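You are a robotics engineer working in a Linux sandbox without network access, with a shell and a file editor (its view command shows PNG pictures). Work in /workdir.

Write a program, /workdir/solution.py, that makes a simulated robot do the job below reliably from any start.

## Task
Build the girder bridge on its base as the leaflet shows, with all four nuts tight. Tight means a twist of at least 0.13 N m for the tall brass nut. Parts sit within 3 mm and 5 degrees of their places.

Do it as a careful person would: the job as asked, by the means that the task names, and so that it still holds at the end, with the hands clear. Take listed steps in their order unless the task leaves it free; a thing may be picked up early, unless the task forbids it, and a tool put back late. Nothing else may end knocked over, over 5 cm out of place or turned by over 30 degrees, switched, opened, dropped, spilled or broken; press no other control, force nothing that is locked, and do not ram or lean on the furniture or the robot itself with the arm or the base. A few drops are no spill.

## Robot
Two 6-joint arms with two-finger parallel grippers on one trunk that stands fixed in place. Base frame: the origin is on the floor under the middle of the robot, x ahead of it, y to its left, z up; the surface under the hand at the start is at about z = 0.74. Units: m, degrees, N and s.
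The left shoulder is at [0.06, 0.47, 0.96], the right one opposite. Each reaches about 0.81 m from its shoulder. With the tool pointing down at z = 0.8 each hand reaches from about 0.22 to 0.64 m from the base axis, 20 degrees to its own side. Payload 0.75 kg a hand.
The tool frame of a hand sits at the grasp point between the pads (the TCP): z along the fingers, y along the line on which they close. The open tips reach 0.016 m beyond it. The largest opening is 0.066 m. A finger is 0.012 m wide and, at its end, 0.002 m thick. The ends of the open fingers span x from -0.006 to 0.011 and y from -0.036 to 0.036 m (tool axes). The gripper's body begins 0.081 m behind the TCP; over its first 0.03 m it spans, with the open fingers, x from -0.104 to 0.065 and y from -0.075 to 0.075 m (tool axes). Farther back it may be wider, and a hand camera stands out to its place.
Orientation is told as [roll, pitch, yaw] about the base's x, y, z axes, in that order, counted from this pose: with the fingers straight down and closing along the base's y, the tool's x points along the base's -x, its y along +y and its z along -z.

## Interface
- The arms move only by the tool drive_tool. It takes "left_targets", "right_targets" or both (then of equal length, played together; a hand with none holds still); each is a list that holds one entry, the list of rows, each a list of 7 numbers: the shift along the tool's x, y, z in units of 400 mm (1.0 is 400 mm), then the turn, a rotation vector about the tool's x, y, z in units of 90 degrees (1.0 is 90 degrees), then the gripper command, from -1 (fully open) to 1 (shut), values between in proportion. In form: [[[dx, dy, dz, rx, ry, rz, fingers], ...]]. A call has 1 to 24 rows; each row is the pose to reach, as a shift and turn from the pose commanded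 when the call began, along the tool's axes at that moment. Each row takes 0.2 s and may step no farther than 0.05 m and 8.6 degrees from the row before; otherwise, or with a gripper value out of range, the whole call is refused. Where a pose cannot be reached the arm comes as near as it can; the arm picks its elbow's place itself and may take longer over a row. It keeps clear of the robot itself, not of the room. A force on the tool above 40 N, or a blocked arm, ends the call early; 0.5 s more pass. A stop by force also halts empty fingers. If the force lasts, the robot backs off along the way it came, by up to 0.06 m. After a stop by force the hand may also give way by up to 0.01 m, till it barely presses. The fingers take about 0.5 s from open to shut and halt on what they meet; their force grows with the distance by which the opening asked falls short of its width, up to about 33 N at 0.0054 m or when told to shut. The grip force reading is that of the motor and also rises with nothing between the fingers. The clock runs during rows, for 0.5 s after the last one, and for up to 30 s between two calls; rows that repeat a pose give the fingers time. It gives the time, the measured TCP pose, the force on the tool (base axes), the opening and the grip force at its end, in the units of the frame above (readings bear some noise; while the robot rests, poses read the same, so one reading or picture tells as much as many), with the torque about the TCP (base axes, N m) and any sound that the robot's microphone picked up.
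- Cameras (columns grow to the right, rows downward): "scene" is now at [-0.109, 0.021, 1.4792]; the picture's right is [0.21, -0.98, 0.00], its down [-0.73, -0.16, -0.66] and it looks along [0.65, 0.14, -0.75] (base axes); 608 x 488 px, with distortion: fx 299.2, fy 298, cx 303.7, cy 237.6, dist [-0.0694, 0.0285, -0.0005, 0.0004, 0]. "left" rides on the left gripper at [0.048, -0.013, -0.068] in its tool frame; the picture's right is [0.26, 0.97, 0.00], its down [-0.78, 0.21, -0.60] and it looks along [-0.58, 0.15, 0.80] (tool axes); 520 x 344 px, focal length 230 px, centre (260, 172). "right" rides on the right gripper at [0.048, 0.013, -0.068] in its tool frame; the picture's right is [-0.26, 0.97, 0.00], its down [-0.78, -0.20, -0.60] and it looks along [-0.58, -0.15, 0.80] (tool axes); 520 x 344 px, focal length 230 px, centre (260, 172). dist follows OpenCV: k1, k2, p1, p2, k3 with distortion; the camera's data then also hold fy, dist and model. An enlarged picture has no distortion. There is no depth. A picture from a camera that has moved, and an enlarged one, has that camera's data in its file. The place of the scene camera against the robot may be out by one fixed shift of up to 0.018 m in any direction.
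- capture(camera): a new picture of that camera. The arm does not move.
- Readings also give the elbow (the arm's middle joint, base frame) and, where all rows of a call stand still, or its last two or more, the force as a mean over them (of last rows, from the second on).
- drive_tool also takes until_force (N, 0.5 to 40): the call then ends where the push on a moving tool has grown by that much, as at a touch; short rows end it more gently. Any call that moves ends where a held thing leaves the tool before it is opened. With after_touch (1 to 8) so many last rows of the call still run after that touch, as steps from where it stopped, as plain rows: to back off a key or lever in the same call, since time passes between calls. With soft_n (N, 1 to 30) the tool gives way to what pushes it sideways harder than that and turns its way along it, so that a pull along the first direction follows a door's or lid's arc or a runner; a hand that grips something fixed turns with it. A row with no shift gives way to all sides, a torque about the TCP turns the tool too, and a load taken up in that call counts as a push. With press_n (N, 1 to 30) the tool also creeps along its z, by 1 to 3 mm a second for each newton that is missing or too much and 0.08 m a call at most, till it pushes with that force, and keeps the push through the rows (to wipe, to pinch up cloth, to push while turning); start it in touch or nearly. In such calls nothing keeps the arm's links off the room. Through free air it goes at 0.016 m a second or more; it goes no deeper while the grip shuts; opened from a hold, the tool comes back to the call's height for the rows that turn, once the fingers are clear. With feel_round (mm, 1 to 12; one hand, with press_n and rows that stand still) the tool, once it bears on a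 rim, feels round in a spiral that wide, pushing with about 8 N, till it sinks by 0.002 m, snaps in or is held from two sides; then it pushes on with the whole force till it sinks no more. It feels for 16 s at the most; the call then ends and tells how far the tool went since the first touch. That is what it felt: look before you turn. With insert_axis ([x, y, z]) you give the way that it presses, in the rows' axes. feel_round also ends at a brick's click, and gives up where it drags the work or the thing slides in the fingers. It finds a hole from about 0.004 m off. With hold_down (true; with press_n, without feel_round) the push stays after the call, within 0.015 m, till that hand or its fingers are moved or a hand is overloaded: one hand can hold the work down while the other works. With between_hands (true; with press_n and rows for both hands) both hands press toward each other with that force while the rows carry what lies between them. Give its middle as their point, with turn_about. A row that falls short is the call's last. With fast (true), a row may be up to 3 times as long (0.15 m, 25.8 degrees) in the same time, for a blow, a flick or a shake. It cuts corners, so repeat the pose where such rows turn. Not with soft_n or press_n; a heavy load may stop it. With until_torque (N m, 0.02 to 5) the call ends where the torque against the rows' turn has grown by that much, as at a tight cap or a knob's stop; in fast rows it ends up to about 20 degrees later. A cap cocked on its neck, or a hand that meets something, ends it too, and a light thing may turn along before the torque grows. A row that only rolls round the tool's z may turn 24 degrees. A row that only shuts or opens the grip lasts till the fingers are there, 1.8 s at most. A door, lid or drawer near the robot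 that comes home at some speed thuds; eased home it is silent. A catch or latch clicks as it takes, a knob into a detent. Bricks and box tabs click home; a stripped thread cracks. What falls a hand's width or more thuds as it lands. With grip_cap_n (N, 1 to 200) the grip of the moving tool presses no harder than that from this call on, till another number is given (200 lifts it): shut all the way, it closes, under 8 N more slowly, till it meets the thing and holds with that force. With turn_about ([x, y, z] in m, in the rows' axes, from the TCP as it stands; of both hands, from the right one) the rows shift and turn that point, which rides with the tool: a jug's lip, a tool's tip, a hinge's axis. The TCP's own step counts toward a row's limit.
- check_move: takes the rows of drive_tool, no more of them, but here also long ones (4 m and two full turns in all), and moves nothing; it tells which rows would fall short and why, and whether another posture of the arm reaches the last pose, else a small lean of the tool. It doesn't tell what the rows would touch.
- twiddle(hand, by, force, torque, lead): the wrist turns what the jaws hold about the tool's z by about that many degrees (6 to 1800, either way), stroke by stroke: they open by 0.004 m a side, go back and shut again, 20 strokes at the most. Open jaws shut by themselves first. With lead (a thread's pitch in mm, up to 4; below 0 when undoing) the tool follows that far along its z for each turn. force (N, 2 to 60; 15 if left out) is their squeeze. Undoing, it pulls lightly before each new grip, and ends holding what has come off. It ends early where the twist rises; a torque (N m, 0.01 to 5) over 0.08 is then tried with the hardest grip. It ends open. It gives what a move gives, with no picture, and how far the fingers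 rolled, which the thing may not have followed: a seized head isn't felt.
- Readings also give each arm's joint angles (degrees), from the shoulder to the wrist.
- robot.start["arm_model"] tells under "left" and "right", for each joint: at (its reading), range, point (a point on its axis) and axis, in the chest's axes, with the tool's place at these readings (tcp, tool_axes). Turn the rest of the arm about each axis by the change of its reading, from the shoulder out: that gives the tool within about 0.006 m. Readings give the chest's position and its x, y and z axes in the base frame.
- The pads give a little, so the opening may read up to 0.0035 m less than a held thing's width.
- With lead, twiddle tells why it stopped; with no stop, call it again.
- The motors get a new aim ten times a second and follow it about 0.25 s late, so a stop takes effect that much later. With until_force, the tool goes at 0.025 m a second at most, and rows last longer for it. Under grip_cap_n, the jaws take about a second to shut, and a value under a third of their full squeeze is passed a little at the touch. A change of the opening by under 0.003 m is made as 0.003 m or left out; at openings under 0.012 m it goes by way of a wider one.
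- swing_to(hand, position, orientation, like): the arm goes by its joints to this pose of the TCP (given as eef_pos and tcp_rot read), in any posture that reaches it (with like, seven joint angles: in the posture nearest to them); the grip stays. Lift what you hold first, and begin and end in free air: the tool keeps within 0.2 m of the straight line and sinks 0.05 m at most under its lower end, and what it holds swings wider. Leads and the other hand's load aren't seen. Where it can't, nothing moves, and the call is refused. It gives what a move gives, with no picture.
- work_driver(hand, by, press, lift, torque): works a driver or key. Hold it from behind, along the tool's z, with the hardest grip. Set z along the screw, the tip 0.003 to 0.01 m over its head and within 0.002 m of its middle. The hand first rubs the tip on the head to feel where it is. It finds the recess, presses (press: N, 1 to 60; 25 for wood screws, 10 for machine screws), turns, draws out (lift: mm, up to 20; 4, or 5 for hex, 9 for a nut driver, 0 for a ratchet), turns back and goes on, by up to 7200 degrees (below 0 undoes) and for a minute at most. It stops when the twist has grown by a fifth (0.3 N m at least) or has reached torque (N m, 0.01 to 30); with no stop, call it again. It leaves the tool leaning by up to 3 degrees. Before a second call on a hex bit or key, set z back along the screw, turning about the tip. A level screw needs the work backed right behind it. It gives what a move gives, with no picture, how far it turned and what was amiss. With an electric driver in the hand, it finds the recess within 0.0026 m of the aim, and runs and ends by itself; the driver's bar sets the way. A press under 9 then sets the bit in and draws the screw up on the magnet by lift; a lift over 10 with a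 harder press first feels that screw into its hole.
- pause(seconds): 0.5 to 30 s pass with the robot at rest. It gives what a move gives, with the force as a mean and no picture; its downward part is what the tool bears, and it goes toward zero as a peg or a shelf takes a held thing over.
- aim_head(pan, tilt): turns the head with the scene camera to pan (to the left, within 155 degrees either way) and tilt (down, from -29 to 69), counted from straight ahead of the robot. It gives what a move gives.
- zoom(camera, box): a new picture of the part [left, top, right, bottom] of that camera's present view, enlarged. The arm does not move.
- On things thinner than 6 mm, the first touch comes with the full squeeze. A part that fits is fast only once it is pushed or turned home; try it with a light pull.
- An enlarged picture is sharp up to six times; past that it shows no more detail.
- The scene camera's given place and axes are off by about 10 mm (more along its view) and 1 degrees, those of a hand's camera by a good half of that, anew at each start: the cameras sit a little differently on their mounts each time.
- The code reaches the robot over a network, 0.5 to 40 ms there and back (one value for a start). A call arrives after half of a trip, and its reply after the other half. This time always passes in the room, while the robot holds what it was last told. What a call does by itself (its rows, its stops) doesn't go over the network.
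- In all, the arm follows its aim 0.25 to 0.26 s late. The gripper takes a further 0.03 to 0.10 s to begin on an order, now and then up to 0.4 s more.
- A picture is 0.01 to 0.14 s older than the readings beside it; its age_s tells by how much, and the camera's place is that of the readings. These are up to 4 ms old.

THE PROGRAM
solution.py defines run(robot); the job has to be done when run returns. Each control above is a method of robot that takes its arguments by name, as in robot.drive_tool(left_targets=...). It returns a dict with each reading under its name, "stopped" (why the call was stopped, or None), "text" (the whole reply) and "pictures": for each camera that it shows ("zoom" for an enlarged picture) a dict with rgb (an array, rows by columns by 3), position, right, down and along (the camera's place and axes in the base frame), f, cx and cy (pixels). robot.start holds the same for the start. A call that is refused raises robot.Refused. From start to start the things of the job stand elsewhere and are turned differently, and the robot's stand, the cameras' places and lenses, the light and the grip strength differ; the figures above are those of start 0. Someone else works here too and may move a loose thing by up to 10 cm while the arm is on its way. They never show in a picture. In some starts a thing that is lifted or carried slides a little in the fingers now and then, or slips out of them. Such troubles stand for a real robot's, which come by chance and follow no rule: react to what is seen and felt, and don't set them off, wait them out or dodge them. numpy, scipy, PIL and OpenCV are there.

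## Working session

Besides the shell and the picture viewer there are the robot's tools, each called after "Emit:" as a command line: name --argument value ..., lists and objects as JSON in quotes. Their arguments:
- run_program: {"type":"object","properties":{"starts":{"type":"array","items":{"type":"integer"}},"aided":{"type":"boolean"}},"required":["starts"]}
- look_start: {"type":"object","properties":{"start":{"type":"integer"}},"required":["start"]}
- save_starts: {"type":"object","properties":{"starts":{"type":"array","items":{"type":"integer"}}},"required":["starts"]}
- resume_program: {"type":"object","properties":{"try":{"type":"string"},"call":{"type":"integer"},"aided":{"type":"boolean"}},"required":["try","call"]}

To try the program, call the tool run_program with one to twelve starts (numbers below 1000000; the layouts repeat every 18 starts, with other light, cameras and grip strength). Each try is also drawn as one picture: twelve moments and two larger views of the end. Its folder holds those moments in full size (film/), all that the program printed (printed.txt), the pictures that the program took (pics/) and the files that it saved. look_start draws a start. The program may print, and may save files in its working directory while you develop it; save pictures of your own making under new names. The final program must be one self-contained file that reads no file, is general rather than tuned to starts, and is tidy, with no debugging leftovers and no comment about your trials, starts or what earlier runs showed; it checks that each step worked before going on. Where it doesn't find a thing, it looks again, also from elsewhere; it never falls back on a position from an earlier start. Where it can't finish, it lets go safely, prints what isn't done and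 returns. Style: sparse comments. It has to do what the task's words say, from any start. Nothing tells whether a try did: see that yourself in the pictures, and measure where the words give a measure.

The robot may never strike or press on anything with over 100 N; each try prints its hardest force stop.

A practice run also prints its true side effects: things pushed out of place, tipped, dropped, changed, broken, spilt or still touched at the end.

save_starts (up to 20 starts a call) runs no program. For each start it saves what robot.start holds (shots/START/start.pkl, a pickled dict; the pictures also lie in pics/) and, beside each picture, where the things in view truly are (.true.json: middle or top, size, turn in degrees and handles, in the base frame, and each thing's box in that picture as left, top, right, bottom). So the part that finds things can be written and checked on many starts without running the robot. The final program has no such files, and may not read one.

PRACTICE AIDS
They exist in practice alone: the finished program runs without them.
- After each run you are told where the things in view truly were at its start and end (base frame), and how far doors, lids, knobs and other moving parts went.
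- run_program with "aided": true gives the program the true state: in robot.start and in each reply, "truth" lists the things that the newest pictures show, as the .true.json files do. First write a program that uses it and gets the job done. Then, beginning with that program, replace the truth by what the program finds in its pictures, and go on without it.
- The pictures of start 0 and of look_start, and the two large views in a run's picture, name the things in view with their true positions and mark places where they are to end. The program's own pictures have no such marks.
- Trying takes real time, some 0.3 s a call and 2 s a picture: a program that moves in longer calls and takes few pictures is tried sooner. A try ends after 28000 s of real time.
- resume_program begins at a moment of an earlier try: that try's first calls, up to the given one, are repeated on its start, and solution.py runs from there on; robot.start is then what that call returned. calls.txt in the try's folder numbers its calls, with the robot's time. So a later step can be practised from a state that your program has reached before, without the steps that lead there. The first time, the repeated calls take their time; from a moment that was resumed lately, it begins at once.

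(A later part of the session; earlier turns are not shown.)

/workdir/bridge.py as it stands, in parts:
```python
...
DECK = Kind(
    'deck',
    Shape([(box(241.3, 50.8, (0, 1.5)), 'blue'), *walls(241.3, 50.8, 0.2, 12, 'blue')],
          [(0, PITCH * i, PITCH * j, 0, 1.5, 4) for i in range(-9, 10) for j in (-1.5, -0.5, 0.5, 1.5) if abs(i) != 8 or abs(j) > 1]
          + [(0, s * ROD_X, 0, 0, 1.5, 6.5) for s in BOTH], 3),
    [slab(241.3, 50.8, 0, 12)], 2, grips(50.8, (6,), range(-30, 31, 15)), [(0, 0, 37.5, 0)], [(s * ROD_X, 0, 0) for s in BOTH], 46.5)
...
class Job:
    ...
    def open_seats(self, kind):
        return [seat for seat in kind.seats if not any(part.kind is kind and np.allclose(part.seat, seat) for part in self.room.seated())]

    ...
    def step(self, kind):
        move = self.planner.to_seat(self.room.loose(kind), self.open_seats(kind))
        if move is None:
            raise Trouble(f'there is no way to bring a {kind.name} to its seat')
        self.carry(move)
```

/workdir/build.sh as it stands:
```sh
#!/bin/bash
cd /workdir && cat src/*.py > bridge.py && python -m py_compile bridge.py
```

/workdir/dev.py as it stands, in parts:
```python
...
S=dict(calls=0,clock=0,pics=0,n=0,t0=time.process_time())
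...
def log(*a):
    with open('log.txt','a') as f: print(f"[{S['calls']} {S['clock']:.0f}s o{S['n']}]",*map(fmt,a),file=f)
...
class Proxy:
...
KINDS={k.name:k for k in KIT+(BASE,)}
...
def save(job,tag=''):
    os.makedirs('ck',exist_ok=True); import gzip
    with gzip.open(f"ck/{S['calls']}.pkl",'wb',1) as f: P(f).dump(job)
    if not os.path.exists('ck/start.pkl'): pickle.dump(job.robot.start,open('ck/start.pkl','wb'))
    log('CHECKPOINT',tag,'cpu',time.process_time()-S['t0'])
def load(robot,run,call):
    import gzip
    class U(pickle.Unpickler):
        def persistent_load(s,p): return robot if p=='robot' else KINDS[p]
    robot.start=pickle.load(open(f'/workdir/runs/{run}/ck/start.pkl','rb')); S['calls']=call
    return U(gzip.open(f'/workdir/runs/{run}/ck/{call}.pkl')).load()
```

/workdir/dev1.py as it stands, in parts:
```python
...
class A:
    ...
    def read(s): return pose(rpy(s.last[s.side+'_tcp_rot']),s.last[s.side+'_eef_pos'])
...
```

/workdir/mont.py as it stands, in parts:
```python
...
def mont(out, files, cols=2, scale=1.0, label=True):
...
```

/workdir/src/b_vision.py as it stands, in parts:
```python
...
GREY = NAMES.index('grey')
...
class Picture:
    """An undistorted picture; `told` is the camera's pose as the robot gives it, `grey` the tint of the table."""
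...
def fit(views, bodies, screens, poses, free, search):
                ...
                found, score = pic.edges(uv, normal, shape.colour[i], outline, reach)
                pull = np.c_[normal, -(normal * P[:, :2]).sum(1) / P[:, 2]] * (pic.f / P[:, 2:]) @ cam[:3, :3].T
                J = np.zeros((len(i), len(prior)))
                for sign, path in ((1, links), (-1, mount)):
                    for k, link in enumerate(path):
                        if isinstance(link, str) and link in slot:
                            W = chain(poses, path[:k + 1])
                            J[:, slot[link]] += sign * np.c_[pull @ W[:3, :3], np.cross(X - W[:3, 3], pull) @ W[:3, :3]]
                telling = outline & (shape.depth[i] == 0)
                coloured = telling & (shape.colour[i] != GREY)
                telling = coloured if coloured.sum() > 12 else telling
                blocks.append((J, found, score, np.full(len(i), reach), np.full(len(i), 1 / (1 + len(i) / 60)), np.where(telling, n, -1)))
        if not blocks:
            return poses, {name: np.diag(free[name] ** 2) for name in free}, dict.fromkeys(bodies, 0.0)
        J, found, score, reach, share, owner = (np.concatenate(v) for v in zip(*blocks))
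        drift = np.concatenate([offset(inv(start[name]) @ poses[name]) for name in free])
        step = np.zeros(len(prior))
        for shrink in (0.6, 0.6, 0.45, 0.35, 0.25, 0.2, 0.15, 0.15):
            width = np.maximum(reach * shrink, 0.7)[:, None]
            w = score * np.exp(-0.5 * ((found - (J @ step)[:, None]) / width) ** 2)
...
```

```bash
cd /workdir; cat src/g_hands.py src/h_job.py; cat dev.py; cat solution.py
```

```text
# ---------------------------------------------------------------- taking a part, and putting it where it goes

PADS = pose(p=PAD)


def holes_miss(kind, at, goal):
    """How far a part's holes are, sideways, from where the goal has them; how far above; and the part's tilt."""
    d = apply(inv(goal) @ at, kind.holes) - kind.holes
    return np.linalg.norm(d[:, :2], axis=1).max(), d[:, 2].max(), np.arccos(min(goal[:3, 2] @ at[:3, 2], 1))


def surroundings(kind, at, margin):
    return apply(at, box(*zip(kind.shape.low - margin, kind.shape.high + margin)))


class Hands:
    def __init__(self, room):
        self.room = room

    def screens(self, pic, but):
        return [(pic.fingers, [pic.tool], 1.5 * MM)] + self.room.screens(but)

    def built(self, but=None):
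        """The base and its seated parts, as bodies to fit."""
        bodies = {part: (part.kind.shape, ['base', part.seat]) for part in self.room.seated() if part is not but}
        return {self.room.base: (BASE.shape, ['base']), **bodies}

    def locate(self, arm, part, search=(10, 7, 5, 3, 2, 1)):
        """Measures a loose part from the hand."""
        kind = part.kind
        pic = arm.look(surroundings(kind, part.at, (search[0] + 3) * MM))
        spread = sigma((10, 10, 1.2), (0.2, 0.2, 0.01 if kind.round else 10))
        fits = [fit([(pic, [pic.cam])], {part: (kind.shape, ['part'])}, self.screens(pic, [part]), {'part': part.at @ flat(0, 0, 0, turn * DEG)},
                    {'part': spread}, search) for turn in ((0, -20, 20) if kind is NUT and search[0] > 5 else (0,))]
        poses, _, seen = max(fits, key=lambda f: f[2][part])
        log('locate', kind.name, seen[part], offset(inv(part.at) @ poses['part']))  #DEV
        if seen[part] < 0.6:
            raise Trouble(f'the {kind.name} is not where it was')
        part.at = flat(*poses['part'][:3, 3], heading(poses['part']))

    def take(self, move):
        """Picks the part up; False if it stands so differently that the grip has to be chosen anew."""
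        arm, part, kind = move.arm, move.part, move.part.kind
        grip, width = kind.grips[move.grip], kind.widths[move.grip]
        part.at = planned = move.pick.at
        rise = kind.shape.high[2] + 8 * MM - apply(grip, np.array([(-0.0035, 0, 0.016), (0.0085, 0, 0.016)]))[:, 2].min()
        arm.travel(arm.joints(up(rise + 0.012) @ part.at @ grip), move.pick.opening)
        arm.bias = LAG
        for attempt in range(7):
            arm.stroke(up(rise) @ part.at @ grip)
            self.locate(arm, part, (10, 7, 5, 3, 2, 1) if attempt == 0 else (5, 3, 2, 1))
            change = offset(inv(planned) @ part.at)
            if np.linalg.norm(change[:2]) > 0.012 or abs(change[5]) > 8 * DEG:
                return False
            miss = offset(inv(up(rise) @ part.at @ grip @ PADS) @ arm.tool() @ PADS)
            aside = np.linalg.norm((apply(arm.tool(), PAD) - apply(part.at @ grip, PAD))[:2])
            log(' align', aside * 1e3, miss, arm.q[2] / DEG)  #DEV
            if aside < (1.2 + 0.25 * attempt) * MM and np.linalg.norm(miss[3:]) < 2 * DEG:
                break
            arm.learn(attempt)
        else:
            raise Trouble(f'the {arm.name} hand does not settle over the {kind.name}')
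        arm.sink((part.at @ grip)[2, 3], 4 * MM, 3 * MM)
        miss = offset(inv(part.at @ grip @ PADS) @ arm.tool() @ PADS)
        log(' down', miss, (arm.tool() - part.at @ grip)[:3, 3] * 1e3)  #DEV
        if arm.tool()[2, 3] - (part.at @ grip)[2, 3] > 3.5 * MM:
            raise Trouble(f'the fingers do not get down round the {kind.name}')
        found = arm.set_fingers(0)
        log(' width', found * 1e3, width * 1e3, arm.reply[arm.name + '_grasp_force'])  #DEV
        if not -4.5 * MM < found - width < 3 * MM:
            arm.set_fingers(move.pick.opening)
            raise Trouble(f'the fingers shut on {found * 1000:.0f} mm, which is no {kind.name}')
        slide = inv(grip @ PADS) @ inv(part.at) @ arm.tool() @ PADS
        arm.grip = inv(grip @ PADS @ pose(spin(1, offset(slide)[4]), slide[:3, 3] * (1, 0, 1)) @ inv(PADS))
        arm.held, part.seat = part, None
        arm.shift(0.025, 4 * MM)
        self.inspect(arm, loosely=True)
        return True

    def inspect(self, arm, base=None, loosely=False):
        """Measures how the part sits in the fingers and, given its last pose, where the base stands."""
        part, kind = arm.held, arm.held.kind
        points = surroundings(kind, arm.tool() @ arm.grip, (10 if loosely else 4) * MM)
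        if base is not None:
            points = np.vstack([points, apply(arm.tool() @ arm.grip, kind.holes) - (0, 0, 0.03)])
        pictures = ([arm.look()] if base is not None else []) + [arm.look(points)]
        pic = pictures[-1]
        bodies = {part: (kind.shape, [pic.tool, PADS, 'slip', inv(PADS) @ arm.grip])}
        free = {'slip': sigma((3, 0.8, 3), (2, 8, 2))}
        if base is not None:
            bodies.update(self.built())
            free['base'] = sigma((4, 4, 1), (0.2, 0.2, 1.5))
        best = None
        for pivot, slide in [(0, 0)] + list(product((0, -12, 12, -25, 25, -40, 40), (0, 5))):
            start = {'slip': pose(spin(1, pivot * DEG), (0, 0, slide * MM)), 'base': base}
            search = (6, 4, 3, 2, 1, 0.6) if loosely or best else (3, 2, 1, 0.6)
            result = fit([(p, [p.cam]) for p in pictures], bodies, self.screens(pic, bodies), start, free, search)
            best = result if best is None or result[2][part] > best[2][part] + 0.03 else best
            if best[2][part] > 0.8:
                break
        poses, spread, seen = best
        log(' inspect', [(t.kind.name[0], round(float(v), 2)) for t, v in seen.items() if v > 0], offset(poses['slip']), 'base', None if base is None else offset(inv(base) @ poses['base']))  #DEV
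        if seen[part] < 0.5:
            raise Trouble(f'the {kind.name} is not to be seen in the fingers')
        arm.grip = PADS @ poses['slip'] @ inv(PADS) @ arm.grip
        if kind.round:  # a turn about its own axis cannot be seen
            arm.grip = arm.grip @ flat(0, 0, 0, np.arctan2(-arm.grip[1, 0], arm.grip[1, 1]))
        part.at = pic.tool @ arm.grip
        if base is not None:
            if max(seen[thing] for thing in self.built()) < 0.5:
                raise Trouble('the base is not where it was')
            self.room.set_base(flat(*poses['base'][:2, 3], TABLE, heading(poses['base'])))
        return poses['base']

    def release(self, arm, opening, rise):
        arm.set_fingers(opening)
        arm.held = None
        arm.shift(rise, 6 * MM)

    def set_down(self, move):
        arm, part, goal = move.arm, move.part, move.put.at
        arm.travel(arm.joints(up(0.022) @ goal @ inv(arm.grip)))
        arm.bias = LAG
        for attempt in range(4):
            arm.stroke(up(0.01) @ goal @ inv(arm.grip))
            self.inspect(arm)
            aside, _, tilt = holes_miss(part.kind, part.at, goal)
            if aside < 4 * MM and tilt < 1.5 * DEG:
                break
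            arm.learn(attempt)
        lowest = apply(part.at, part.kind.shape.skin)[:, 2].min()
        left = arm.sink(arm.tool()[2, 3] - (lowest - goal[2, 3]) - 0.5 * MM, 3 * MM)
        at = arm.tool() @ arm.grip
        log(' set down', left * 1e3, offset(inv(goal) @ at))  #DEV
        part.at = flat(*at[:2, 3], goal[2, 3], heading(at))
        self.release(arm, move.put.opening, 0.03)
        self.locate(arm, part)

    def line_up(self, arm, base, seat, height):
        """Hovers with the held part's holes exactly over their pins; gives the base's pose and the holes' height."""
        kind = arm.held.kind
        for attempt in range(12):
            arm.stroke(up(height) @ base @ seat @ inv(arm.grip))
            for looked in (False, True):
                if looked:
                    base = self.inspect(arm, base)
                aside, above, tilt = holes_miss(kind, arm.tool() @ arm.grip, base @ seat)
                good = aside < (0.6 + 0.08 * attempt) * MM and tilt < (0.8 + 0.08 * attempt) * DEG and abs(above - height) < 4 * MM
                log(' over', looked, aside * 1e3, (above - height) * 1e3, tilt / DEG, (apply(inv(base @ seat) @ arm.tool() @ arm.grip, kind.holes) - kind.holes)[:, :2].ravel() * 1e3, np.round(arm.bias / DEG, 1).tolist(), arm.q[2] / DEG)  #DEV
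                if not good and attempt % 4 < 3:
                    break
            if good:
                return base, above
            arm.learn(attempt)
        raise Trouble(f'the {arm.name} hand does not settle over the pins')

    def thread(self, move):
        """Brings the held part's holes over their pins and lowers it till the pins are through them."""
        arm, part, kind = move.arm, move.part, move.part.kind
        base, depth = self.room.base.at, entry(kind, move.seat)
        seat = inv(base) @ move.put.at
        arm.travel(arm.joints(up(depth + HOVER + 0.012) @ base @ seat @ inv(arm.grip)))
        arm.drive([arm.aim])
        base = self.inspect(arm, base, loosely=True)
        arm.bias = LAG
        for _ in range(5):
            base, above = self.line_up(arm, base, seat, depth + HOVER)
            inside = arm.tool()[2, 3] - above + max(depth - 0.011, 0)
            left = arm.sink(inside, 7 * MM)
            log(' sink', left * 1e3, (arm.tool()[2, 3] - arm.target[2, 3]) * 1e3, arm.reply[arm.name + '_ft_force'])  #DEV
            if left > 3 * MM:
                arm.stir(3.5 * MM, (len(kind.holes) - 1) * DEG)
            base = self.inspect(arm, base)
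            aside, above, tilt = holes_miss(kind, part.at, base @ seat)
            log(' in', aside * 1e3, (above - depth) * 1e3, tilt / DEG, arm.reply[arm.name + '_ft_force'])  #DEV
            if aside < 1.8 * MM and above < depth - 5 * MM and tilt < 4 * DEG:
                return above
            arm.shift(arm.tool()[2, 3] - arm.target[2, 3] + depth + HOVER + 0.005 - above, 4 * MM)
        raise Trouble(f'the {kind.name} does not go over its pins')

    def seat(self, move):
        arm, part = move.arm, move.part
        above = self.thread(move)
        height = arm.tool()[2, 3] - above + min(move.put.drop, above) + 0.5 * MM
        for _ in range(3):
            left = arm.sink(height, 6 * MM, 4 * MM)
            log(' seat', left * 1e3, (arm.tool()[2, 3] - arm.target[2, 3]) * 1e3, arm.reply[arm.name + '_ft_force'])  #DEV
            if left < 3 * MM:
                break
            arm.stir(2.5 * MM)
        part.seat = move.seat
        self.release(arm, move.put.opening, 0.03)
        self.check(arm, part)

    def check(self, arm, part):
        """Makes sure that a part sits in its seat; if not, it counts as loose."""
        room, kind = self.room, part.kind
        seat, part.seat = part.seat, None
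        pictures = [arm.look(), arm.look(surroundings(kind, room.base.at @ seat, 8 * MM))]
        bodies = {part: (kind.shape, ['base', seat, 'part']), **self.built()}
        free = {'part': sigma((1.5, 1.5, 5), (3, 3, 0.01 if kind.round else 2)), 'base': sigma((4, 4, 1), (0.2, 0.2, 1.5))}
        poses, _, seen = fit([(p, [p.cam]) for p in pictures], bodies, self.screens(pictures[0], bodies),
                             {'part': np.eye(4), 'base': room.base.at}, free, (6, 4, 3, 2, 1, 0.6))
        log(' check', seen[part], offset(poses['part']), 'base', seen[room.base], offset(inv(room.base.at) @ poses['base']))  #DEV
        room.set_base(flat(*poses['base'][:2, 3], TABLE, heading(poses['base'])))
        part.at = room.base.at @ seat @ poses['part']
        aside, above, tilt = holes_miss(kind, poses['part'], np.eye(4))
        if seen[part] < 0.55 or max(aside, abs(above)) > 2 * MM or tilt > 3.5 * DEG:
            raise Trouble(f'the {kind.name} does not sit right')
        part.seat, part.at = seat, room.base.at @ seat


# ---------------------------------------------------------------- the job

class Job:
    def __init__(self, robot):
        self.robot, self.room = robot, Room()
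        self.arms = [Arm(robot, self.room, name) for name in ('left', 'right')]
        self.planner, self.hands = Planner(self.room, self.arms), Hands(self.room)
        self.scene_cam = None

    def scene_picture(self):
        """The whole work area, pieced together from enlargements."""
        whole = self.robot.start['pictures']['scene']
        view, size = Picture(whole), np.array(whole['rgb'].shape[1::-1])
        uv = view.project(apply(inv(view.told), box((0.21, 0.86), (-0.66, 0.62), (TABLE + 0.02,))))
        low, high = np.maximum(uv.min(0), 0), np.minimum(uv.max(0), size)
        tile = size * whole['f'] / 1200
        corners = product(*[np.linspace(a, b - t, int(np.ceil((b - a) / (0.92 * t)))) for a, b, t in zip(low, high, tile)])
        return Picture(stitch([self.robot.zoom(camera='scene', box=[*map(float, c), *map(float, c + tile)])['pictures']['zoom'] for c in corners]))

    def missing(self, kind):
        return len(kind.seats) - sum(part.kind is kind for part in self.room.parts)

    def survey(self):
        """Finds the base, the loose parts and the clutter afresh."""
        room = self.room
        for arm in self.arms:
            arm.park()
        pic = self.scene_picture()
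        cam = room.find_base(pic, pic.told if self.scene_cam is None else self.scene_cam)
        room.parts = room.seated()
        for kind in (TRUSS, DECK, GIRDER, TIE, PIER, NUT):
            room.find_parts(pic, cam, kind, self.missing(kind))
        if self.scene_cam is None:
            cam = self.scene_cam = room.refine(pic, cam)
        room.map_clutter(pic, cam)
        log('survey', room.base.at[:2, 3] * 1e3, heading(room.base.at) / DEG, 'missing', [self.missing(k) for k in KIT])  #DEV

    def use(self, arm):
        for other in self.arms:
            if other is not arm:
                other.park()
        return arm

    def prepare(self):
        self.survey()
        for arm in self.arms:
            for pic in self.use(arm).calibrate():
                for kind in KIT:
                    self.room.find_parts(pic, pic.cam, kind, self.missing(kind), [(pic.fingers, pic.tool)])
            log('calibrated', np.round(arm.error[:6] / DEG, 1).tolist(), arm.error[6:12], arm.error[12:], 'missing', [self.missing(k) for k in KIT])  #DEV

    def open_seats(self, kind):
        return [seat for seat in kind.seats if not any(part.kind is kind and np.allclose(part.seat, seat) for part in self.room.seated())]

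    def carry(self, move):
        log(describe(move))  #DEV
        self.use(move.arm)
        if self.hands.take(move):
            if move.seat is None:
                self.hands.set_down(move)
            else:
                self.hands.seat(move)

    def step(self, kind):
        move = self.planner.to_seat(self.room.loose(kind), self.open_seats(kind))
        if move is None:
            raise Trouble(f'there is no way to bring a {kind.name} to its seat')
        self.carry(move)
"""Dev harness: logging, overlays, checkpoints."""
import os,sys,pickle,time,json,builtins,traceback
import numpy as np,cv2
import bridge
from bridge import *
np.set_printoptions(precision=1,suppress=True,linewidth=200)
S=dict(calls=0,clock=0,pics=0,n=0,t0=time.process_time())
def fmt(a):
    if isinstance(a,np.ndarray) and a.shape==(6,): return str(a*np.r_[[1e3]*3,[1/DEG]*3]) if np.abs(a[:3]).max()<0.1 else str(a)
    if isinstance(a,(float,np.floating)): return f'{a:.2f}'
    if isinstance(a,tuple): return '('+' '.join(f'{v:.4f}' for v in a)+')'
    return str(a)
def log(*a):
    with open('log.txt','a') as f: print(f"[{S['calls']} {S['clock']:.0f}s o{S['n']}]",*map(fmt,a),file=f)
def describe(m):
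    k=m.part.kind; g=k.grips[m.grip]
    return f"MOVE {k.name} {m.arm.name[0]} lean {k.leans[m.grip]:.0f} pad {apply(g,PAD)*1e3} c {m.cost:.1f}={m.pick.cost:.1f}+{m.put.cost:.1f} drop {m.put.drop*1e3:.0f} {m.pick.at[:2,3]*1e3}->{m.put.at[:3,3]*1e3} {'SEAT' if m.seat is not None else ''}"
bridge.log=log; bridge.describe=describe
class Proxy:
    def __init__(s,r): s.r=r; s.start=r.start; s.Refused=r.Refused
    def __getattr__(s,n):
        f=getattr(s.r,n)
        def g(**k):
            r=f(**k); S['calls']+=1; S['clock']=r.get('clock',S['clock']); S['last']=r
            extra=[l for l in r['text'].split('\n') if l and not l.startswith(('clock','left_','right_','chest','head pan','left joints','right joints'))]
            if n not in('zoom','capture') and (r.get('stopped') or extra): log('!!',n,r.get('stopped'),extra)
            return r
        return g
def overlay(views,bodies,screens,poses):
    ims=[]
    for pic,mount in views:
        cam=chain(poses,mount); im=np.clip(pic.rgb,0,255).astype(np.uint8)[...,::-1].copy()
        pl={n:chain(poses,l) for n,(s,l) in bodies.items()}
        bl=[(s,chain(poses,l),m) for s,l,m in screens]+[(bodies[n][0],T,-1e-4) for n,T in pl.items()]
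        for n,(s,l) in bodies.items():
            i,uv,nn,o=visible(pic,cam,s,pl[n],bl,spacing=5)
            for (u,v),oo in zip(uv,o): cv2.circle(im,(int(u*16),int(v*16)),12,(255,0,255) if oo else (255,255,0),-1,cv2.LINE_AA,4)
        ims.append(im)
    h=max(i.shape[0] for i in ims); return np.hstack([np.pad(i,((0,h-i.shape[0]),(0,0),(0,0))) for i in ims])
_fit=bridge.fit
def fit(views,bodies,screens,poses,free,search):
    r=_fit(views,bodies,screens,poses,free,search)
    if views[0][0].size[0]<700 and 'camera' not in free and S.get('draw',1):
        os.makedirs('o',exist_ok=True); S['n']+=1; cv2.imwrite(f"o/{S['n']}.jpg",overlay(views,bodies,screens,r[0]),[1,80])
    return r
bridge.fit=fit
KINDS={k.name:k for k in KIT+(BASE,)}
class P(pickle.Pickler):
    def persistent_id(s,o): return 'robot' if isinstance(o,Proxy) else o.name if isinstance(o,Kind) else None
def save(job,tag=''):
    os.makedirs('ck',exist_ok=True); import gzip
    with gzip.open(f"ck/{S['calls']}.pkl",'wb',1) as f: P(f).dump(job)
    if not os.path.exists('ck/start.pkl'): pickle.dump(job.robot.start,open('ck/start.pkl','wb'))
    log('CHECKPOINT',tag,'cpu',time.process_time()-S['t0'])
def load(robot,run,call):
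    import gzip
    class U(pickle.Unpickler):
        def persistent_load(s,p): return robot if p=='robot' else KINDS[p]
    robot.start=pickle.load(open(f'/workdir/runs/{run}/ck/start.pkl','rb')); S['calls']=call
    return U(gzip.open(f'/workdir/runs/{run}/ck/{call}.pkl')).load()
import sys; sys.path.insert(0,'/workdir')
from dev import *
def run(robot):
    job=Job(Proxy(robot))
    try:
        job.prepare(); save(job)
        for kind in (PIER,GIRDER,DECK):
            while job.open_seats(kind):
                job.step(kind); save(job)
    except Exception:
        log(traceback.format_exc()); print(traceback.format_exc()[-100:])
```

```bash
cd /workdir; tail -60 runs/018_start0/log.txt | cut -c1-230; cat mont.py; cat t20.py
```

```text
[390 607s o183]  sink 9.62 8.67 [-13.3, -9.2, 8.3]
[393 610s o198]  inspect [('d', 0.7), ('b', 0.51), ('g', 1.0), ('g', 0.66)] [-0.   0.  -0.1 -0.1  1.2 -0. ] base [-0.1  0.3 -0.2  0.   0.  -0. ]
[393 610s o198]  in 3.45 0.12 0.52 [3.0, 1.4, 7.0]
[395 618s o198]  over False 1.33 0.96 0.18 [-0.4 -1.1 -0.4 -1.3] [0.2, -1.1, 0.1, 0.4, -0.5, -0.2] 50.30
[396 622s o198]  over False 1.06 0.46 0.17 [-0.6  0.5 -0.6  0.9] [0.2, -1.3, 0.6, 0.7, -0.8, -0.4] 51.50
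[397 626s o198]  over False 1.08 -1.70 0.03 [-0.6  0.9 -0.6  0.4] [0.3, -1.0, 0.2, 0.5, -0.6, -0.2] 51.47
[398 631s o198]  over False 1.63 1.24 0.17 [0.8 0.4 0.8 1.4] [0.2, -1.0, -0.1, 0.5, -0.3, -0.2] 50.71
[400 631s o213]  inspect [('d', 0.73), ('b', 0.53), ('g', 0.82), ('g', 0.5)] [-0.  -0.   0.   0.1 -0.9  0. ] base [ 0.1 -0.3  0.5 -0.1  0.   0. ]
[400 631s o213]  over True 1.53 2.87 0.97 [1.2 0.4 1.1 1. ] [0.2, -1.0, -0.1, 0.5, -0.3, -0.2] 50.60
[401 637s o213]  over False 1.62 0.91 0.16 [-0.2 -0.3 -0.2 -1.6] [0.2, -1.0, -0.0, 0.4, -0.5, -0.1] 49.30
[402 641s o213]  over False 1.13 0.80 0.24 [-0.4 -0.7 -0.4 -1.1] [0.2, -1.0, 0.2, 0.5, -0.6, -0.3] 49.72
[403 646s o213]  over False 0.75 0.03 0.11 [-0.3  0.6 -0.3  0.7] [0.2, -1.0, 0.2, 0.6, -0.6, -0.4] 49.89
[405 646s o228]  inspect [('d', 0.72), ('b', 0.55), ('g', 0.83), ('g', 0.62)] [-0. -0. -0.  0.  0. -0.] base [-0.2 -0.   0.  -0.1  0.1  0.1]
[405 646s o228]  over True 0.82 0.43 0.21 [-0.4  0.7 -0.4  0.6] [0.2, -1.0, 0.2, 0.6, -0.6, -0.4] 49.70
[406 650s o228]  sink 7.96 8.10 [7.8, 3.7, 9.6]
[409 652s o243]  inspect [('d', 0.7), ('b', 0.5), ('g', 1.0), ('g', 0.65)] [-0.   0.  -0.2 -0.1  0.7 -0. ] base [-0.1  0.1 -0.6  0.  -0.  -0.1]
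[409 652s o243]  in 4.17 0.04 0.50 [-6.4, -5.6, 8.6]
[411 660s o243]  over False 0.84 -0.22 0.12 [-0.2 -0.4 -0.2 -0.8] [0.2, -1.0, 0.2, 0.6, -0.6, -0.4] 50.24
[412 665s o243]  over False 1.09 0.06 0.29 [-0.2  1.  -0.2  1.1] [0.3, -1.2, 0.6, 0.6, -0.8, -0.6] 51.68
[413 669s o243]  over False 2.16 -1.23 0.05 [-0.2  0.8 -0.2  2.2] [0.3, -0.9, -0.1, 0.4, -0.3, -0.3] 51.01
[414 673s o243]  over False 1.56 2.79 0.16 [ 0.3 -1.3  0.3 -1.5] [0.3, -0.9, -0.3, 0.3, -0.2, -0.1] 50.04
[416 673s o258]  inspect [('d', 0.7), ('b', 0.54), ('g', 0.75), ('g', 0.64)] [ 1.2 -0.   2.3  0.   2.9  0. ] base [ 0.2  0.   0.3 -0.1  0.1  0.1]
[416 673s o258]  over True 1.77 3.48 2.95 [ 0.5 -1.   0.2 -1.8] [0.3, -0.9, -0.3, 0.3, -0.2, -0.1] 49.75
[417 680s o258]  over False 3.50 -1.82 0.20 [1.1 1.9 1.1 3.3] [0.3, -1.0, 0.1, 0.4, -0.4, -0.2] 53.50
[418 684s o258]  over False 1.85 1.03 0.16 [1.6 0.9 1.6 0.2] [0.2, -1.0, 0.0, 0.4, -0.5, -0.1] 53.25
[419 688s o258]  over False 1.53 0.63 0.33 [-1.  -0.5 -1.  -1.1] [0.1, -1.0, 0.1, 0.4, -0.5, -0.3] 53.23
[420 693s o258]  over False 1.72 -1.16 0.11 [-1.5  0.4 -1.5 -0.8] [0.1, -1.0, 0.1, 0.6, -0.5, -0.4] 54.12
[422 693s o273]  inspect [('d', 0.73), ('b', 0.54), ('g', 1.0), ('g', 0.71)] [-0.  -0.  -0.   0.1 -0.9 -0. ] base [-0.1 -0.1 -0.  -0.1  0.1  0.1]
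[422 693s o273]  over True 1.69 1.09 1.00 [-1.2  0.6 -1.3 -1.1] [0.1, -1.0, 0.1, 0.6, -0.5, -0.4] 54.06
[423 699s o273]  over False 0.60 0.50 0.22 [-0.4 -0.5 -0.4 -0.3] [0.2, -1.0, -0.1, 0.4, -0.3, -0.4] 51.47
[425 699s o288]  inspect [('d', 0.72), ('b', 0.54), ('g', 1.0), ('g', 0.55)] [ 0. -0. -0. -0.  0.  0.] base [-0.2 -0.1  0.1  0.  -0.  -0. ]
[425 699s o288]  over True 0.58 0.22 0.29 [-0.3 -0.5 -0.3 -0.2] [0.2, -1.0, -0.1, 0.4, -0.3, -0.4] 51.41
[426 703s o288]  sink 8.15 8.27 [8.6, 4.7, 8.7]
[429 706s o303]  inspect [('d', 0.69), ('b', 0.48), ('g', 0.89), ('g', 0.69)] [-0.   0.  -0.2 -0.2  0.7 -0.1] base [ 0.2  0.4 -0.2  0.2 -0.1 -0.1]
[429 706s o303]  in 3.15 0.07 0.30 [-2.8, -3.7, 7.9]
[431 714s o303]  over False 2.46 -1.19 0.32 [-1.3  0.8 -1.3  2.1] [0.2, -1.0, -0.1, 0.4, -0.3, -0.4] 53.74
[432 718s o303]  over False 2.66 3.22 0.19 [-0.1 -0.7 -0.1 -2.7] [0.2, -1.0, -0.3, 0.6, -0.5, -0.1] 53.53
[433 722s o303]  over False 0.83 -1.52 0.12 [ 0.2 -0.7  0.2 -0.8] [0.2, -0.8, -0.3, 0.7, -0.4, -0.5] 53.29
[434 727s o303]  over False 1.10 1.36 0.20 [-0.3  0.6 -0.3  1.1] [0.3, -1.0, -0.2, 0.6, -0.4, -0.4] 54.05
[436 727s o318]  inspect [('d', 0.72), ('b', 0.52), ('g', 1.0), ('g', 0.6)] [-0.  -0.  -0.   0.1 -0.6 -0. ] base [ 0.2 -0.4  0.1 -0.1  0.1  0.1]
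[436 727s o318]  over True 0.83 2.37 0.75 [0.2 0.6 0.1 0.8] [0.3, -1.0, -0.2, 0.6, -0.4, -0.4] 54.01
[437 731s o318]  sink 10.14 10.78 [-2.5, -2.4, 7.7]
[440 734s o322]  inspect [('d', 0.86), ('b', 0.46), ('g', 0.73), ('g', 0.61)] [ 8.2 -0.1 -2.5  0.8  1.5  0.4] base [-0.2  0.4  0.1  0.1 -0.1 -0.1]
[440 734s o322]  in 4.67 -1.86 1.14 [4.7, 1.0, 7.8]
[441 736s o322] Traceback (most recent call last):
  File "solution.py", line 9, in run
    job.step(kind); save(job)
    ~~~~~~~~^^^^^^
  File "/workdir/bridge.py", line 1435, in step
    self.carry(move)
    ~~~~~~~~~~^^^^^^
  File "/workdir/bridge.py", line 1429, in carry
    self.hands.seat(move)
    ~~~~~~~~~~~~~~~^^^^^^
  File "/workdir/bridge.py", line 1338, in seat
    above = self.thread(move)
  File "/workdir/bridge.py", line 1334, in thread
    raise Trouble(f'the {kind.name} does not go over its pins')
bridge.Trouble: the deck does not go over its pins

import sys, cv2, numpy as np
def mont(out, files, cols=2, scale=1.0, label=True):
    ims=[cv2.imread(f) if isinstance(f,str) else f for f in files]
    ims=[cv2.resize(i,None,fx=scale,fy=scale,interpolation=cv2.INTER_AREA if scale<1 else cv2.INTER_CUBIC) for i in ims]
    h=max(i.shape[0] for i in ims); w=max(i.shape[1] for i in ims)
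    rows=(len(ims)+cols-1)//cols
    M=np.zeros((h*rows,w*cols,3),np.uint8)
    for k,i in enumerate(ims):
        y,x=(k//cols)*h,(k%cols)*w
        M[y:y+i.shape[0],x:x+i.shape[1]]=i
        if label and isinstance(files[k],str):
            cv2.putText(M,'/'.join(files[k].split('/')[-3::2])[-28:],(x+3,y+12),0,0.4,(0,255,255),1)
    cv2.imwrite(out,M)
if __name__=='__main__':
    mont(sys.argv[1], sys.argv[4:], int(sys.argv[2]), float(sys.argv[3]))
import sys,glob,json
from dev import *
from PIL import Image
S['draw']=0
class R: pass
def loadpic(f):
    d=json.load(open(f[:-4]+'.json')); d['rgb']=np.array(Image.open(f).convert('RGB')); return d
if __name__=='__main__':
  for run,call in (('013_start0',79),('013_start15',73)):
    r=R(); job=load(r,run,call); room=job.room
    views=[];poses={};free={}
    for arm in job.arms:
        for f in sorted(glob.glob(f'runs/{run}/pics/*_{arm.name}.png'))[1:11]:
            d=loadpic(f); pic=Picture(d)
            q=inverse(pic.told@inv(arm.told_mount),arm.side); tool=arm.tool(q); cam=tool@arm.mount
            n='c%d'%len(views); poses[n]=cam; free[n]=sigma(2,0.4); views.append((pic,[n])); pic.tool=tool
    bodies={'b':(BASE.shape,[room.base.at])}
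    for k,p in enumerate(room.parts):
        n='p%d'%k; poses[n]=p.at; free[n]=sigma((10,10,10),(0.01,0.01,5)); bodies[n]=(p.kind.shape,[n])
    P,C,seen=fit(views,bodies,[],poses,free,(6,4,3,2,1.5,1.5,1))
    for k,p in enumerate(room.parts):
        n='p%d'%k; print(p.kind.name,p.at[:2,3]*1e3,offset(inv(p.at)@P[n])[:3]*1e3,np.sqrt(np.diag(C[n]))[:3]*1e3,round(seen[n],2))
```

View /workdir/start0/pics/000_scene.png

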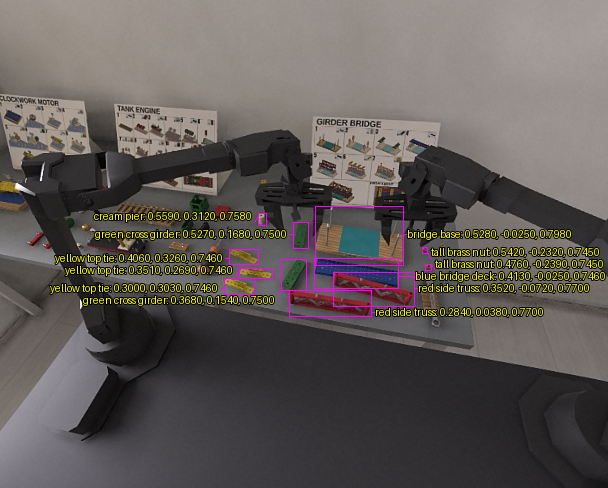

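```bash
cd /workdir; grep -n "MOVE deck" -A22 runs/018_start0/log.txt | cut -c1-220; python -c "
from mont import mont
mont('v/a.png',['runs/018_start0/o/%d.jpg'%n for n in (59,60,62,63)],2,1.3)"
```

```text
172:[343 499s o58] MOVE deck r lean -22 pad [-15.    0.    6.7] c 4.3=2.9+0.1 drop 0 [415.  -19.9]->[535.5 -27.2 793.1] SEAT
173-[347 509s o59] locate deck 0.78 [ 0.3  0.3  0.1 -0.  -0.   0. ]
174-[347 509s o59]  align 3.89 [ 4.5  1.8  1.8 -0.3  0.8  0.2] 81.98
175-[349 512s o60] locate deck 0.82 [ 0.   0.2  0.3 -0.  -0.   0. ]
176-[349 512s o60]  align 1.09 [-0.9 -0.9 -0.8  0.2 -0.6 -0.2] 81.94
177-[350 513s o60]  down [ 1.  -0.2 -0.6  0.1 -0.   0.1] [ 0.2 -1.2  0.2]
178-[351 514s o60]  width 50.10 50.80 32.70
179-[353 516s o63]  inspect [('d', 0.85)] [-8.3 -0.7  5.   0.8  1.2  0.4] base None
180-[357 521s o78]  inspect [('d', 0.68), ('b', 0.51)] [-3.1  0.5  0.1 -0.8 -1.2 -0.4] base [-1.4 -0.8 -0.2 -0.1 -0.  -0.2]
181-[358 527s o78]  over False 2.89 -3.39 0.61 [-2.8 -0.2 -2.8  0.6] [0.2, -0.5, -0.2, 0.0, -0.2, -0.2] 47.21
182-[359 532s o78]  over False 0.74 -0.50 0.16 [ 0.6 -0.   0.6 -0.5] [0.3, -0.9, -0.0, 0.3, -0.5, 0.0] 47.34
183-[360 536s o78]  over False 2.01 0.47 0.22 [1.5 0.3 1.5 1.4] [0.3, -0.9, -0.1, 0.4, -0.3, -0.1] 46.58
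184-[361 540s o78]  over False 0.99 -0.55 0.06 [0.5 0.3 0.5 0.8] [0.2, -1.1, 0.3, 0.3, -0.6, -0.1] 47.17
185-[363 540s o93]  inspect [('d', 0.74), ('b', 0.53), ('g', 1.0), ('g', 0.74)] [-0. -0. -0.  0.  0. -0.] base [ 1.5  0.5  1.6 -0.1 -0.2  0.3]
186-[363 540s o93]  over True 2.25 -1.74 0.21 [1.9 1.1 1.9 0.6] [0.2, -1.1, 0.3, 0.3, -0.6, -0.1] 46.87
187-[364 547s o93]  over False 1.05 -0.17 0.12 [-0.9  0.5 -0.9 -0.3] [0.2, -1.2, 0.5, 0.3, -0.8, -0.1] 47.11
188-[365 551s o93]  over False 0.88 -3.71 0.19 [-0.8  0.2 -0.8  0.3] [0.2, -1.1, 0.3, 0.4, -0.6, -0.1] 46.75
189-[367 551s o108]  inspect [('d', 0.74), ('b', 0.54), ('g', 0.97), ('g', 0.71)] [-0.1 -0.  -0.2 -0.1  0.1  0. ] base [ 0.3  0.  -0.7  0.  -0.1 -0.1]
190-[367 551s o108]  over True 0.98 -3.21 0.40 [-0.7  0.2 -0.7  0.7] [0.2, -1.1, 0.3, 0.4, -0.6, -0.1] 46.72
191-[369 556s o108]  sink 8.91 13.86 [2.9, 0.9, 11.1]
192-[372 559s o123]  inspect [('d', 0.72), ('b', 0.51), ('g', 1.0), ('g', 0.58)] [0.1 0.  0.1 0.1 1.  0. ] base [-0.2 -0.1  0.3 -0.  -0.   0. ]
193-[372 559s o123]  in 5.48 0.30 0.97 [1.8, -0.4, 10.1]
194-[374 567s o123]  over False 1.21 -0.23 0.16 [-0.9  0.9 -0.9  0.1] [0.2, -1.1, 0.3, 0.4, -0.6, -0.1] 48.23
```

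View /workdir/v/a.png

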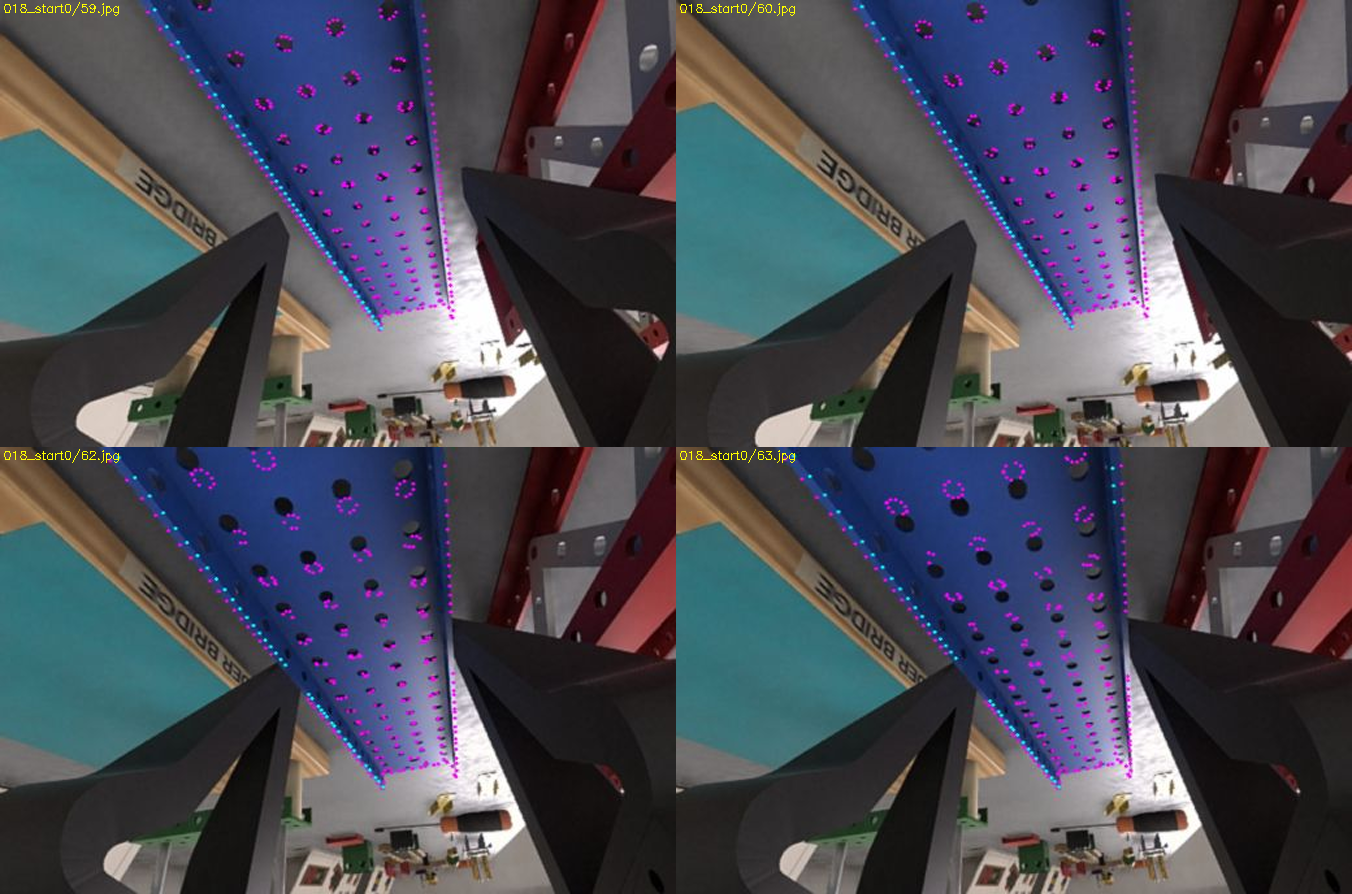

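```bash
cd /workdir; ls runs/018_start0/ runs/018_start0/ck; ls runs/018_start0/pics | sed -n '1,8p'; ls runs/018_start0/pics | wc -l; sed -n '340,372p' runs/018_start0/calls.txt | cut -c1-100; ls runs/018_start0/pics/*.png | tail -70 | head -16 | xargs -n1 basename | tr '\n' ' '; du -sh runs; df -h /workdir | tail -1
```

```text
runs/018_start0/:
calls.txt
ck
film
film.png
log.txt
o
pics
printed.txt
solution.py

runs/018_start0/ck:
110.pkl
150.pkl
172.pkl
207.pkl
230.pkl
267.pkl
298.pkl
313.pkl
343.pkl
79.pkl
start.pkl
000_left.json
000_left.png
000_right.json
000_right.png
000_scene.json
000_scene.png
003_zoom.json
003_zoom.png
318
340 497.3 s drive_tool
341 499.0 s drive_tool
342 499.0 s capture
343 499.1 s zoom
344 504.7 s drive_tool
345 505.8 s drive_tool
346 508.6 s drive_tool
347 508.6 s zoom
348 511.5 s drive_tool
349 511.5 s zoom
350 513.1 s drive_tool
351 514.2 s drive_tool
352 516.1 s drive_tool
353 516.1 s zoom
354 520.3 s drive_tool
355 521.1 s drive_tool
356 521.1 s capture
357 521.1 s zoom
358 527.1 s drive_tool
359 531.7 s drive_tool
360 536.0 s drive_tool
361 540.3 s drive_tool
362 540.3 s capture
363 540.3 s zoom
364 546.6 s drive_tool
365 551.0 s drive_tool
366 551.0 s capture
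367 551.0 s zoom
368 554.9 s drive_tool
369 556.4 s drive_tool
370 558.9 s drive_tool
371 558.9 s capture
372 558.9 s zoom
286_zoom.png 288_right.png 289_zoom.png 291_right.png 292_zoom.png 302_right.png 303_zoom.png 308_zoom.png 313_zoom.png 316_left.png 317_zoom.png 323_left.png 324_zoom.png 327_left.png 328_zoom.png 335_left.png 928M	runs
/dev/vda        252G  2.4G   79G   3% /
```

```bash
cd /workdir; python - <<'E'
s=open('dev.py').read()
s=s.replace("""            extra=[""","""            for k,p in r.get('pictures',{}).items(): p['src']=os.path.abspath(f"pics/{S['calls']:03d}_{k}.png")
            extra=[""")
s=s.replace("""    return r
bridge.fit=fit""","""        with open(f"o/{S['n']}.pkl",'wb') as f: F(f).dump((views,bodies,screens,poses,free,search))
    return r
bridge.fit=fit
_init=Picture.__init__
def init(s,data,grey=None): _init(s,data,grey); s.src=data.get('src'); s.data={k:v for k,v in data.items() if k!='rgb'}
Picture.__init__=init
class F(pickle.Pickler):
    def persistent_id(s,o):
        if isinstance(o,Picture): return ('pic',o.src,o.grey,o.data,{k:getattr(o,k) for k in ('cam','tool','q') if hasattr(o,k)})
        if isinstance(o,Kind): return ('kind',o.name)
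        if isinstance(o,Shape):
            for k in KINDS.values():
                if k.shape is o: return ('shape',k.name)
def loadfit(f):
    from PIL import Image
    class U(pickle.Unpickler):
        def persistent_load(s,p):
            if p[0]=='pic':
                pic=Picture(dict(p[3],rgb=np.array(Image.open(p[1]).convert('RGB'))),p[2]); pic.__dict__.update(p[4]); return pic
            return KINDS[p[1]] if p[0]=='kind' else KINDS[p[1]].shape
    return U(open(f,'rb')).load()""")
open('dev.py','w').write(s)
s=open('src/b_vision.py').read()
s=s.replace("""                telling = outline & (shape.depth[i] == 0)
                coloured = telling & (shape.colour[i] != GREY)
                telling = coloured if coloured.sum() > 12 else telling
""","""                coloured = outline & (shape.colour[i] != GREY) & (shape.depth[i] < 1)
                telling = coloured if coloured.sum() > 12 else outline
""")
open('src/b_vision.py','w').write(s)
E
./build.sh; cat > solution.py <<'E'
import sys; sys.path.insert(0,'/workdir')
from dev import *
def run(robot):
    job=load(Proxy(robot),'018_start0',343)
    try:
        for kind in (DECK,):
            while job.open_seats(kind):
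                job.step(kind); save(job)
    except Exception:
        log(traceback.format_exc()); print(traceback.format_exc()[-100:])
E
```

```text
(no output)
```

Emit:
resume_program --try "018_start0" --call 343

```text
start 0: the program ran to its end; ended at 686 s after 92 calls; force stops 0; side effects: bridge deck is still touched; picture: runs/019_start0/film.png
truly, at the start (base frame, m): bridge base middle [0.528, -0.025, 0.798], turned -90.0 degrees; cream pier middle [0.651, 0.213, 0.758], turned 172.0 degrees; cream pier middle [0.695, 0.276, 0.758], turned -94.0 degrees; cream pier middle [0.559, 0.312, 0.758], turned -140.0 degrees; cream pier middle [0.624, 0.13, 0.758], turned 175.0 degrees; green cross girder middle [0.527, 0.168, 0.75], turned 3.0 degrees; green cross girder middle [0.368, 0.154, 0.75], turned -14.0 degrees; blue bridge deck middle [0.413, -0.025, 0.746], turned -90.0 degrees; red side truss middle [0.352, -0.072, 0.77], turned 83.0 degrees; red side truss middle [0.284, 0.038, 0.77], turned 91.0 degrees; yellow top tie middle [0.3, 0.303, 0.746], turned -102.0 degrees; yellow top tie middle [0.406, 0.326, 0.746], turned -105.0 degrees; yellow top tie middle [0.744, 0.364, 0.746], turned 18.0 degrees; yellow top tie middle [0.351, 0.269, 0.746], turned -88.0 degrees; tall brass nut middle [0.476, -0.239, 0.745], turned 135.0 degrees; tall brass nut middle [0.542, -0.232, 0.745], turned -141.0 degrees
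truly, at the end (base frame, m): bridge base middle [0.533, -0.032, 0.798], turned -91.0 degrees; cream pier middle [0.57, -0.134, 0.774], turned 154.0 degrees; cream pier middle [0.494, -0.133, 0.774], turned -124.0 degrees; cream pier middle [0.496, 0.07, 0.774], turned -171.0 degrees; cream pier middle [0.573, 0.07, 0.774], turned 143.0 degrees; green cross girder middle [0.535, 0.07, 0.792], turned -1.0 degrees; green cross girder middle [0.533, -0.133, 0.792], turned 179.0 degrees; blue bridge deck middle [0.53, -0.045, 0.811], turned -90.0 degrees; red side truss middle [0.352, -0.072, 0.77], turned 83.0 degrees; red side truss middle [0.284, 0.038, 0.77], turned 91.0 degrees; yellow top tie middle [0.3, 0.303, 0.746], turned -102.0 degrees; yellow top tie middle [0.406, 0.326, 0.746], turned -105.0 degrees; yellow top tie middle [0.744, 0.364, 0.746], turned 18.0 degrees; yellow top tie middle [0.351, 0.269, 0.746], turned -88.0 degrees; tall brass nut middle [0.476, -0.239, 0.745], turned 135.0 degrees; tall brass nut middle [0.542, -0.232, 0.745], turned -141.0 degrees
le(f'the {kind.name} does not go over its pins')
bridge.Trouble: the deck does not go over its pins
```

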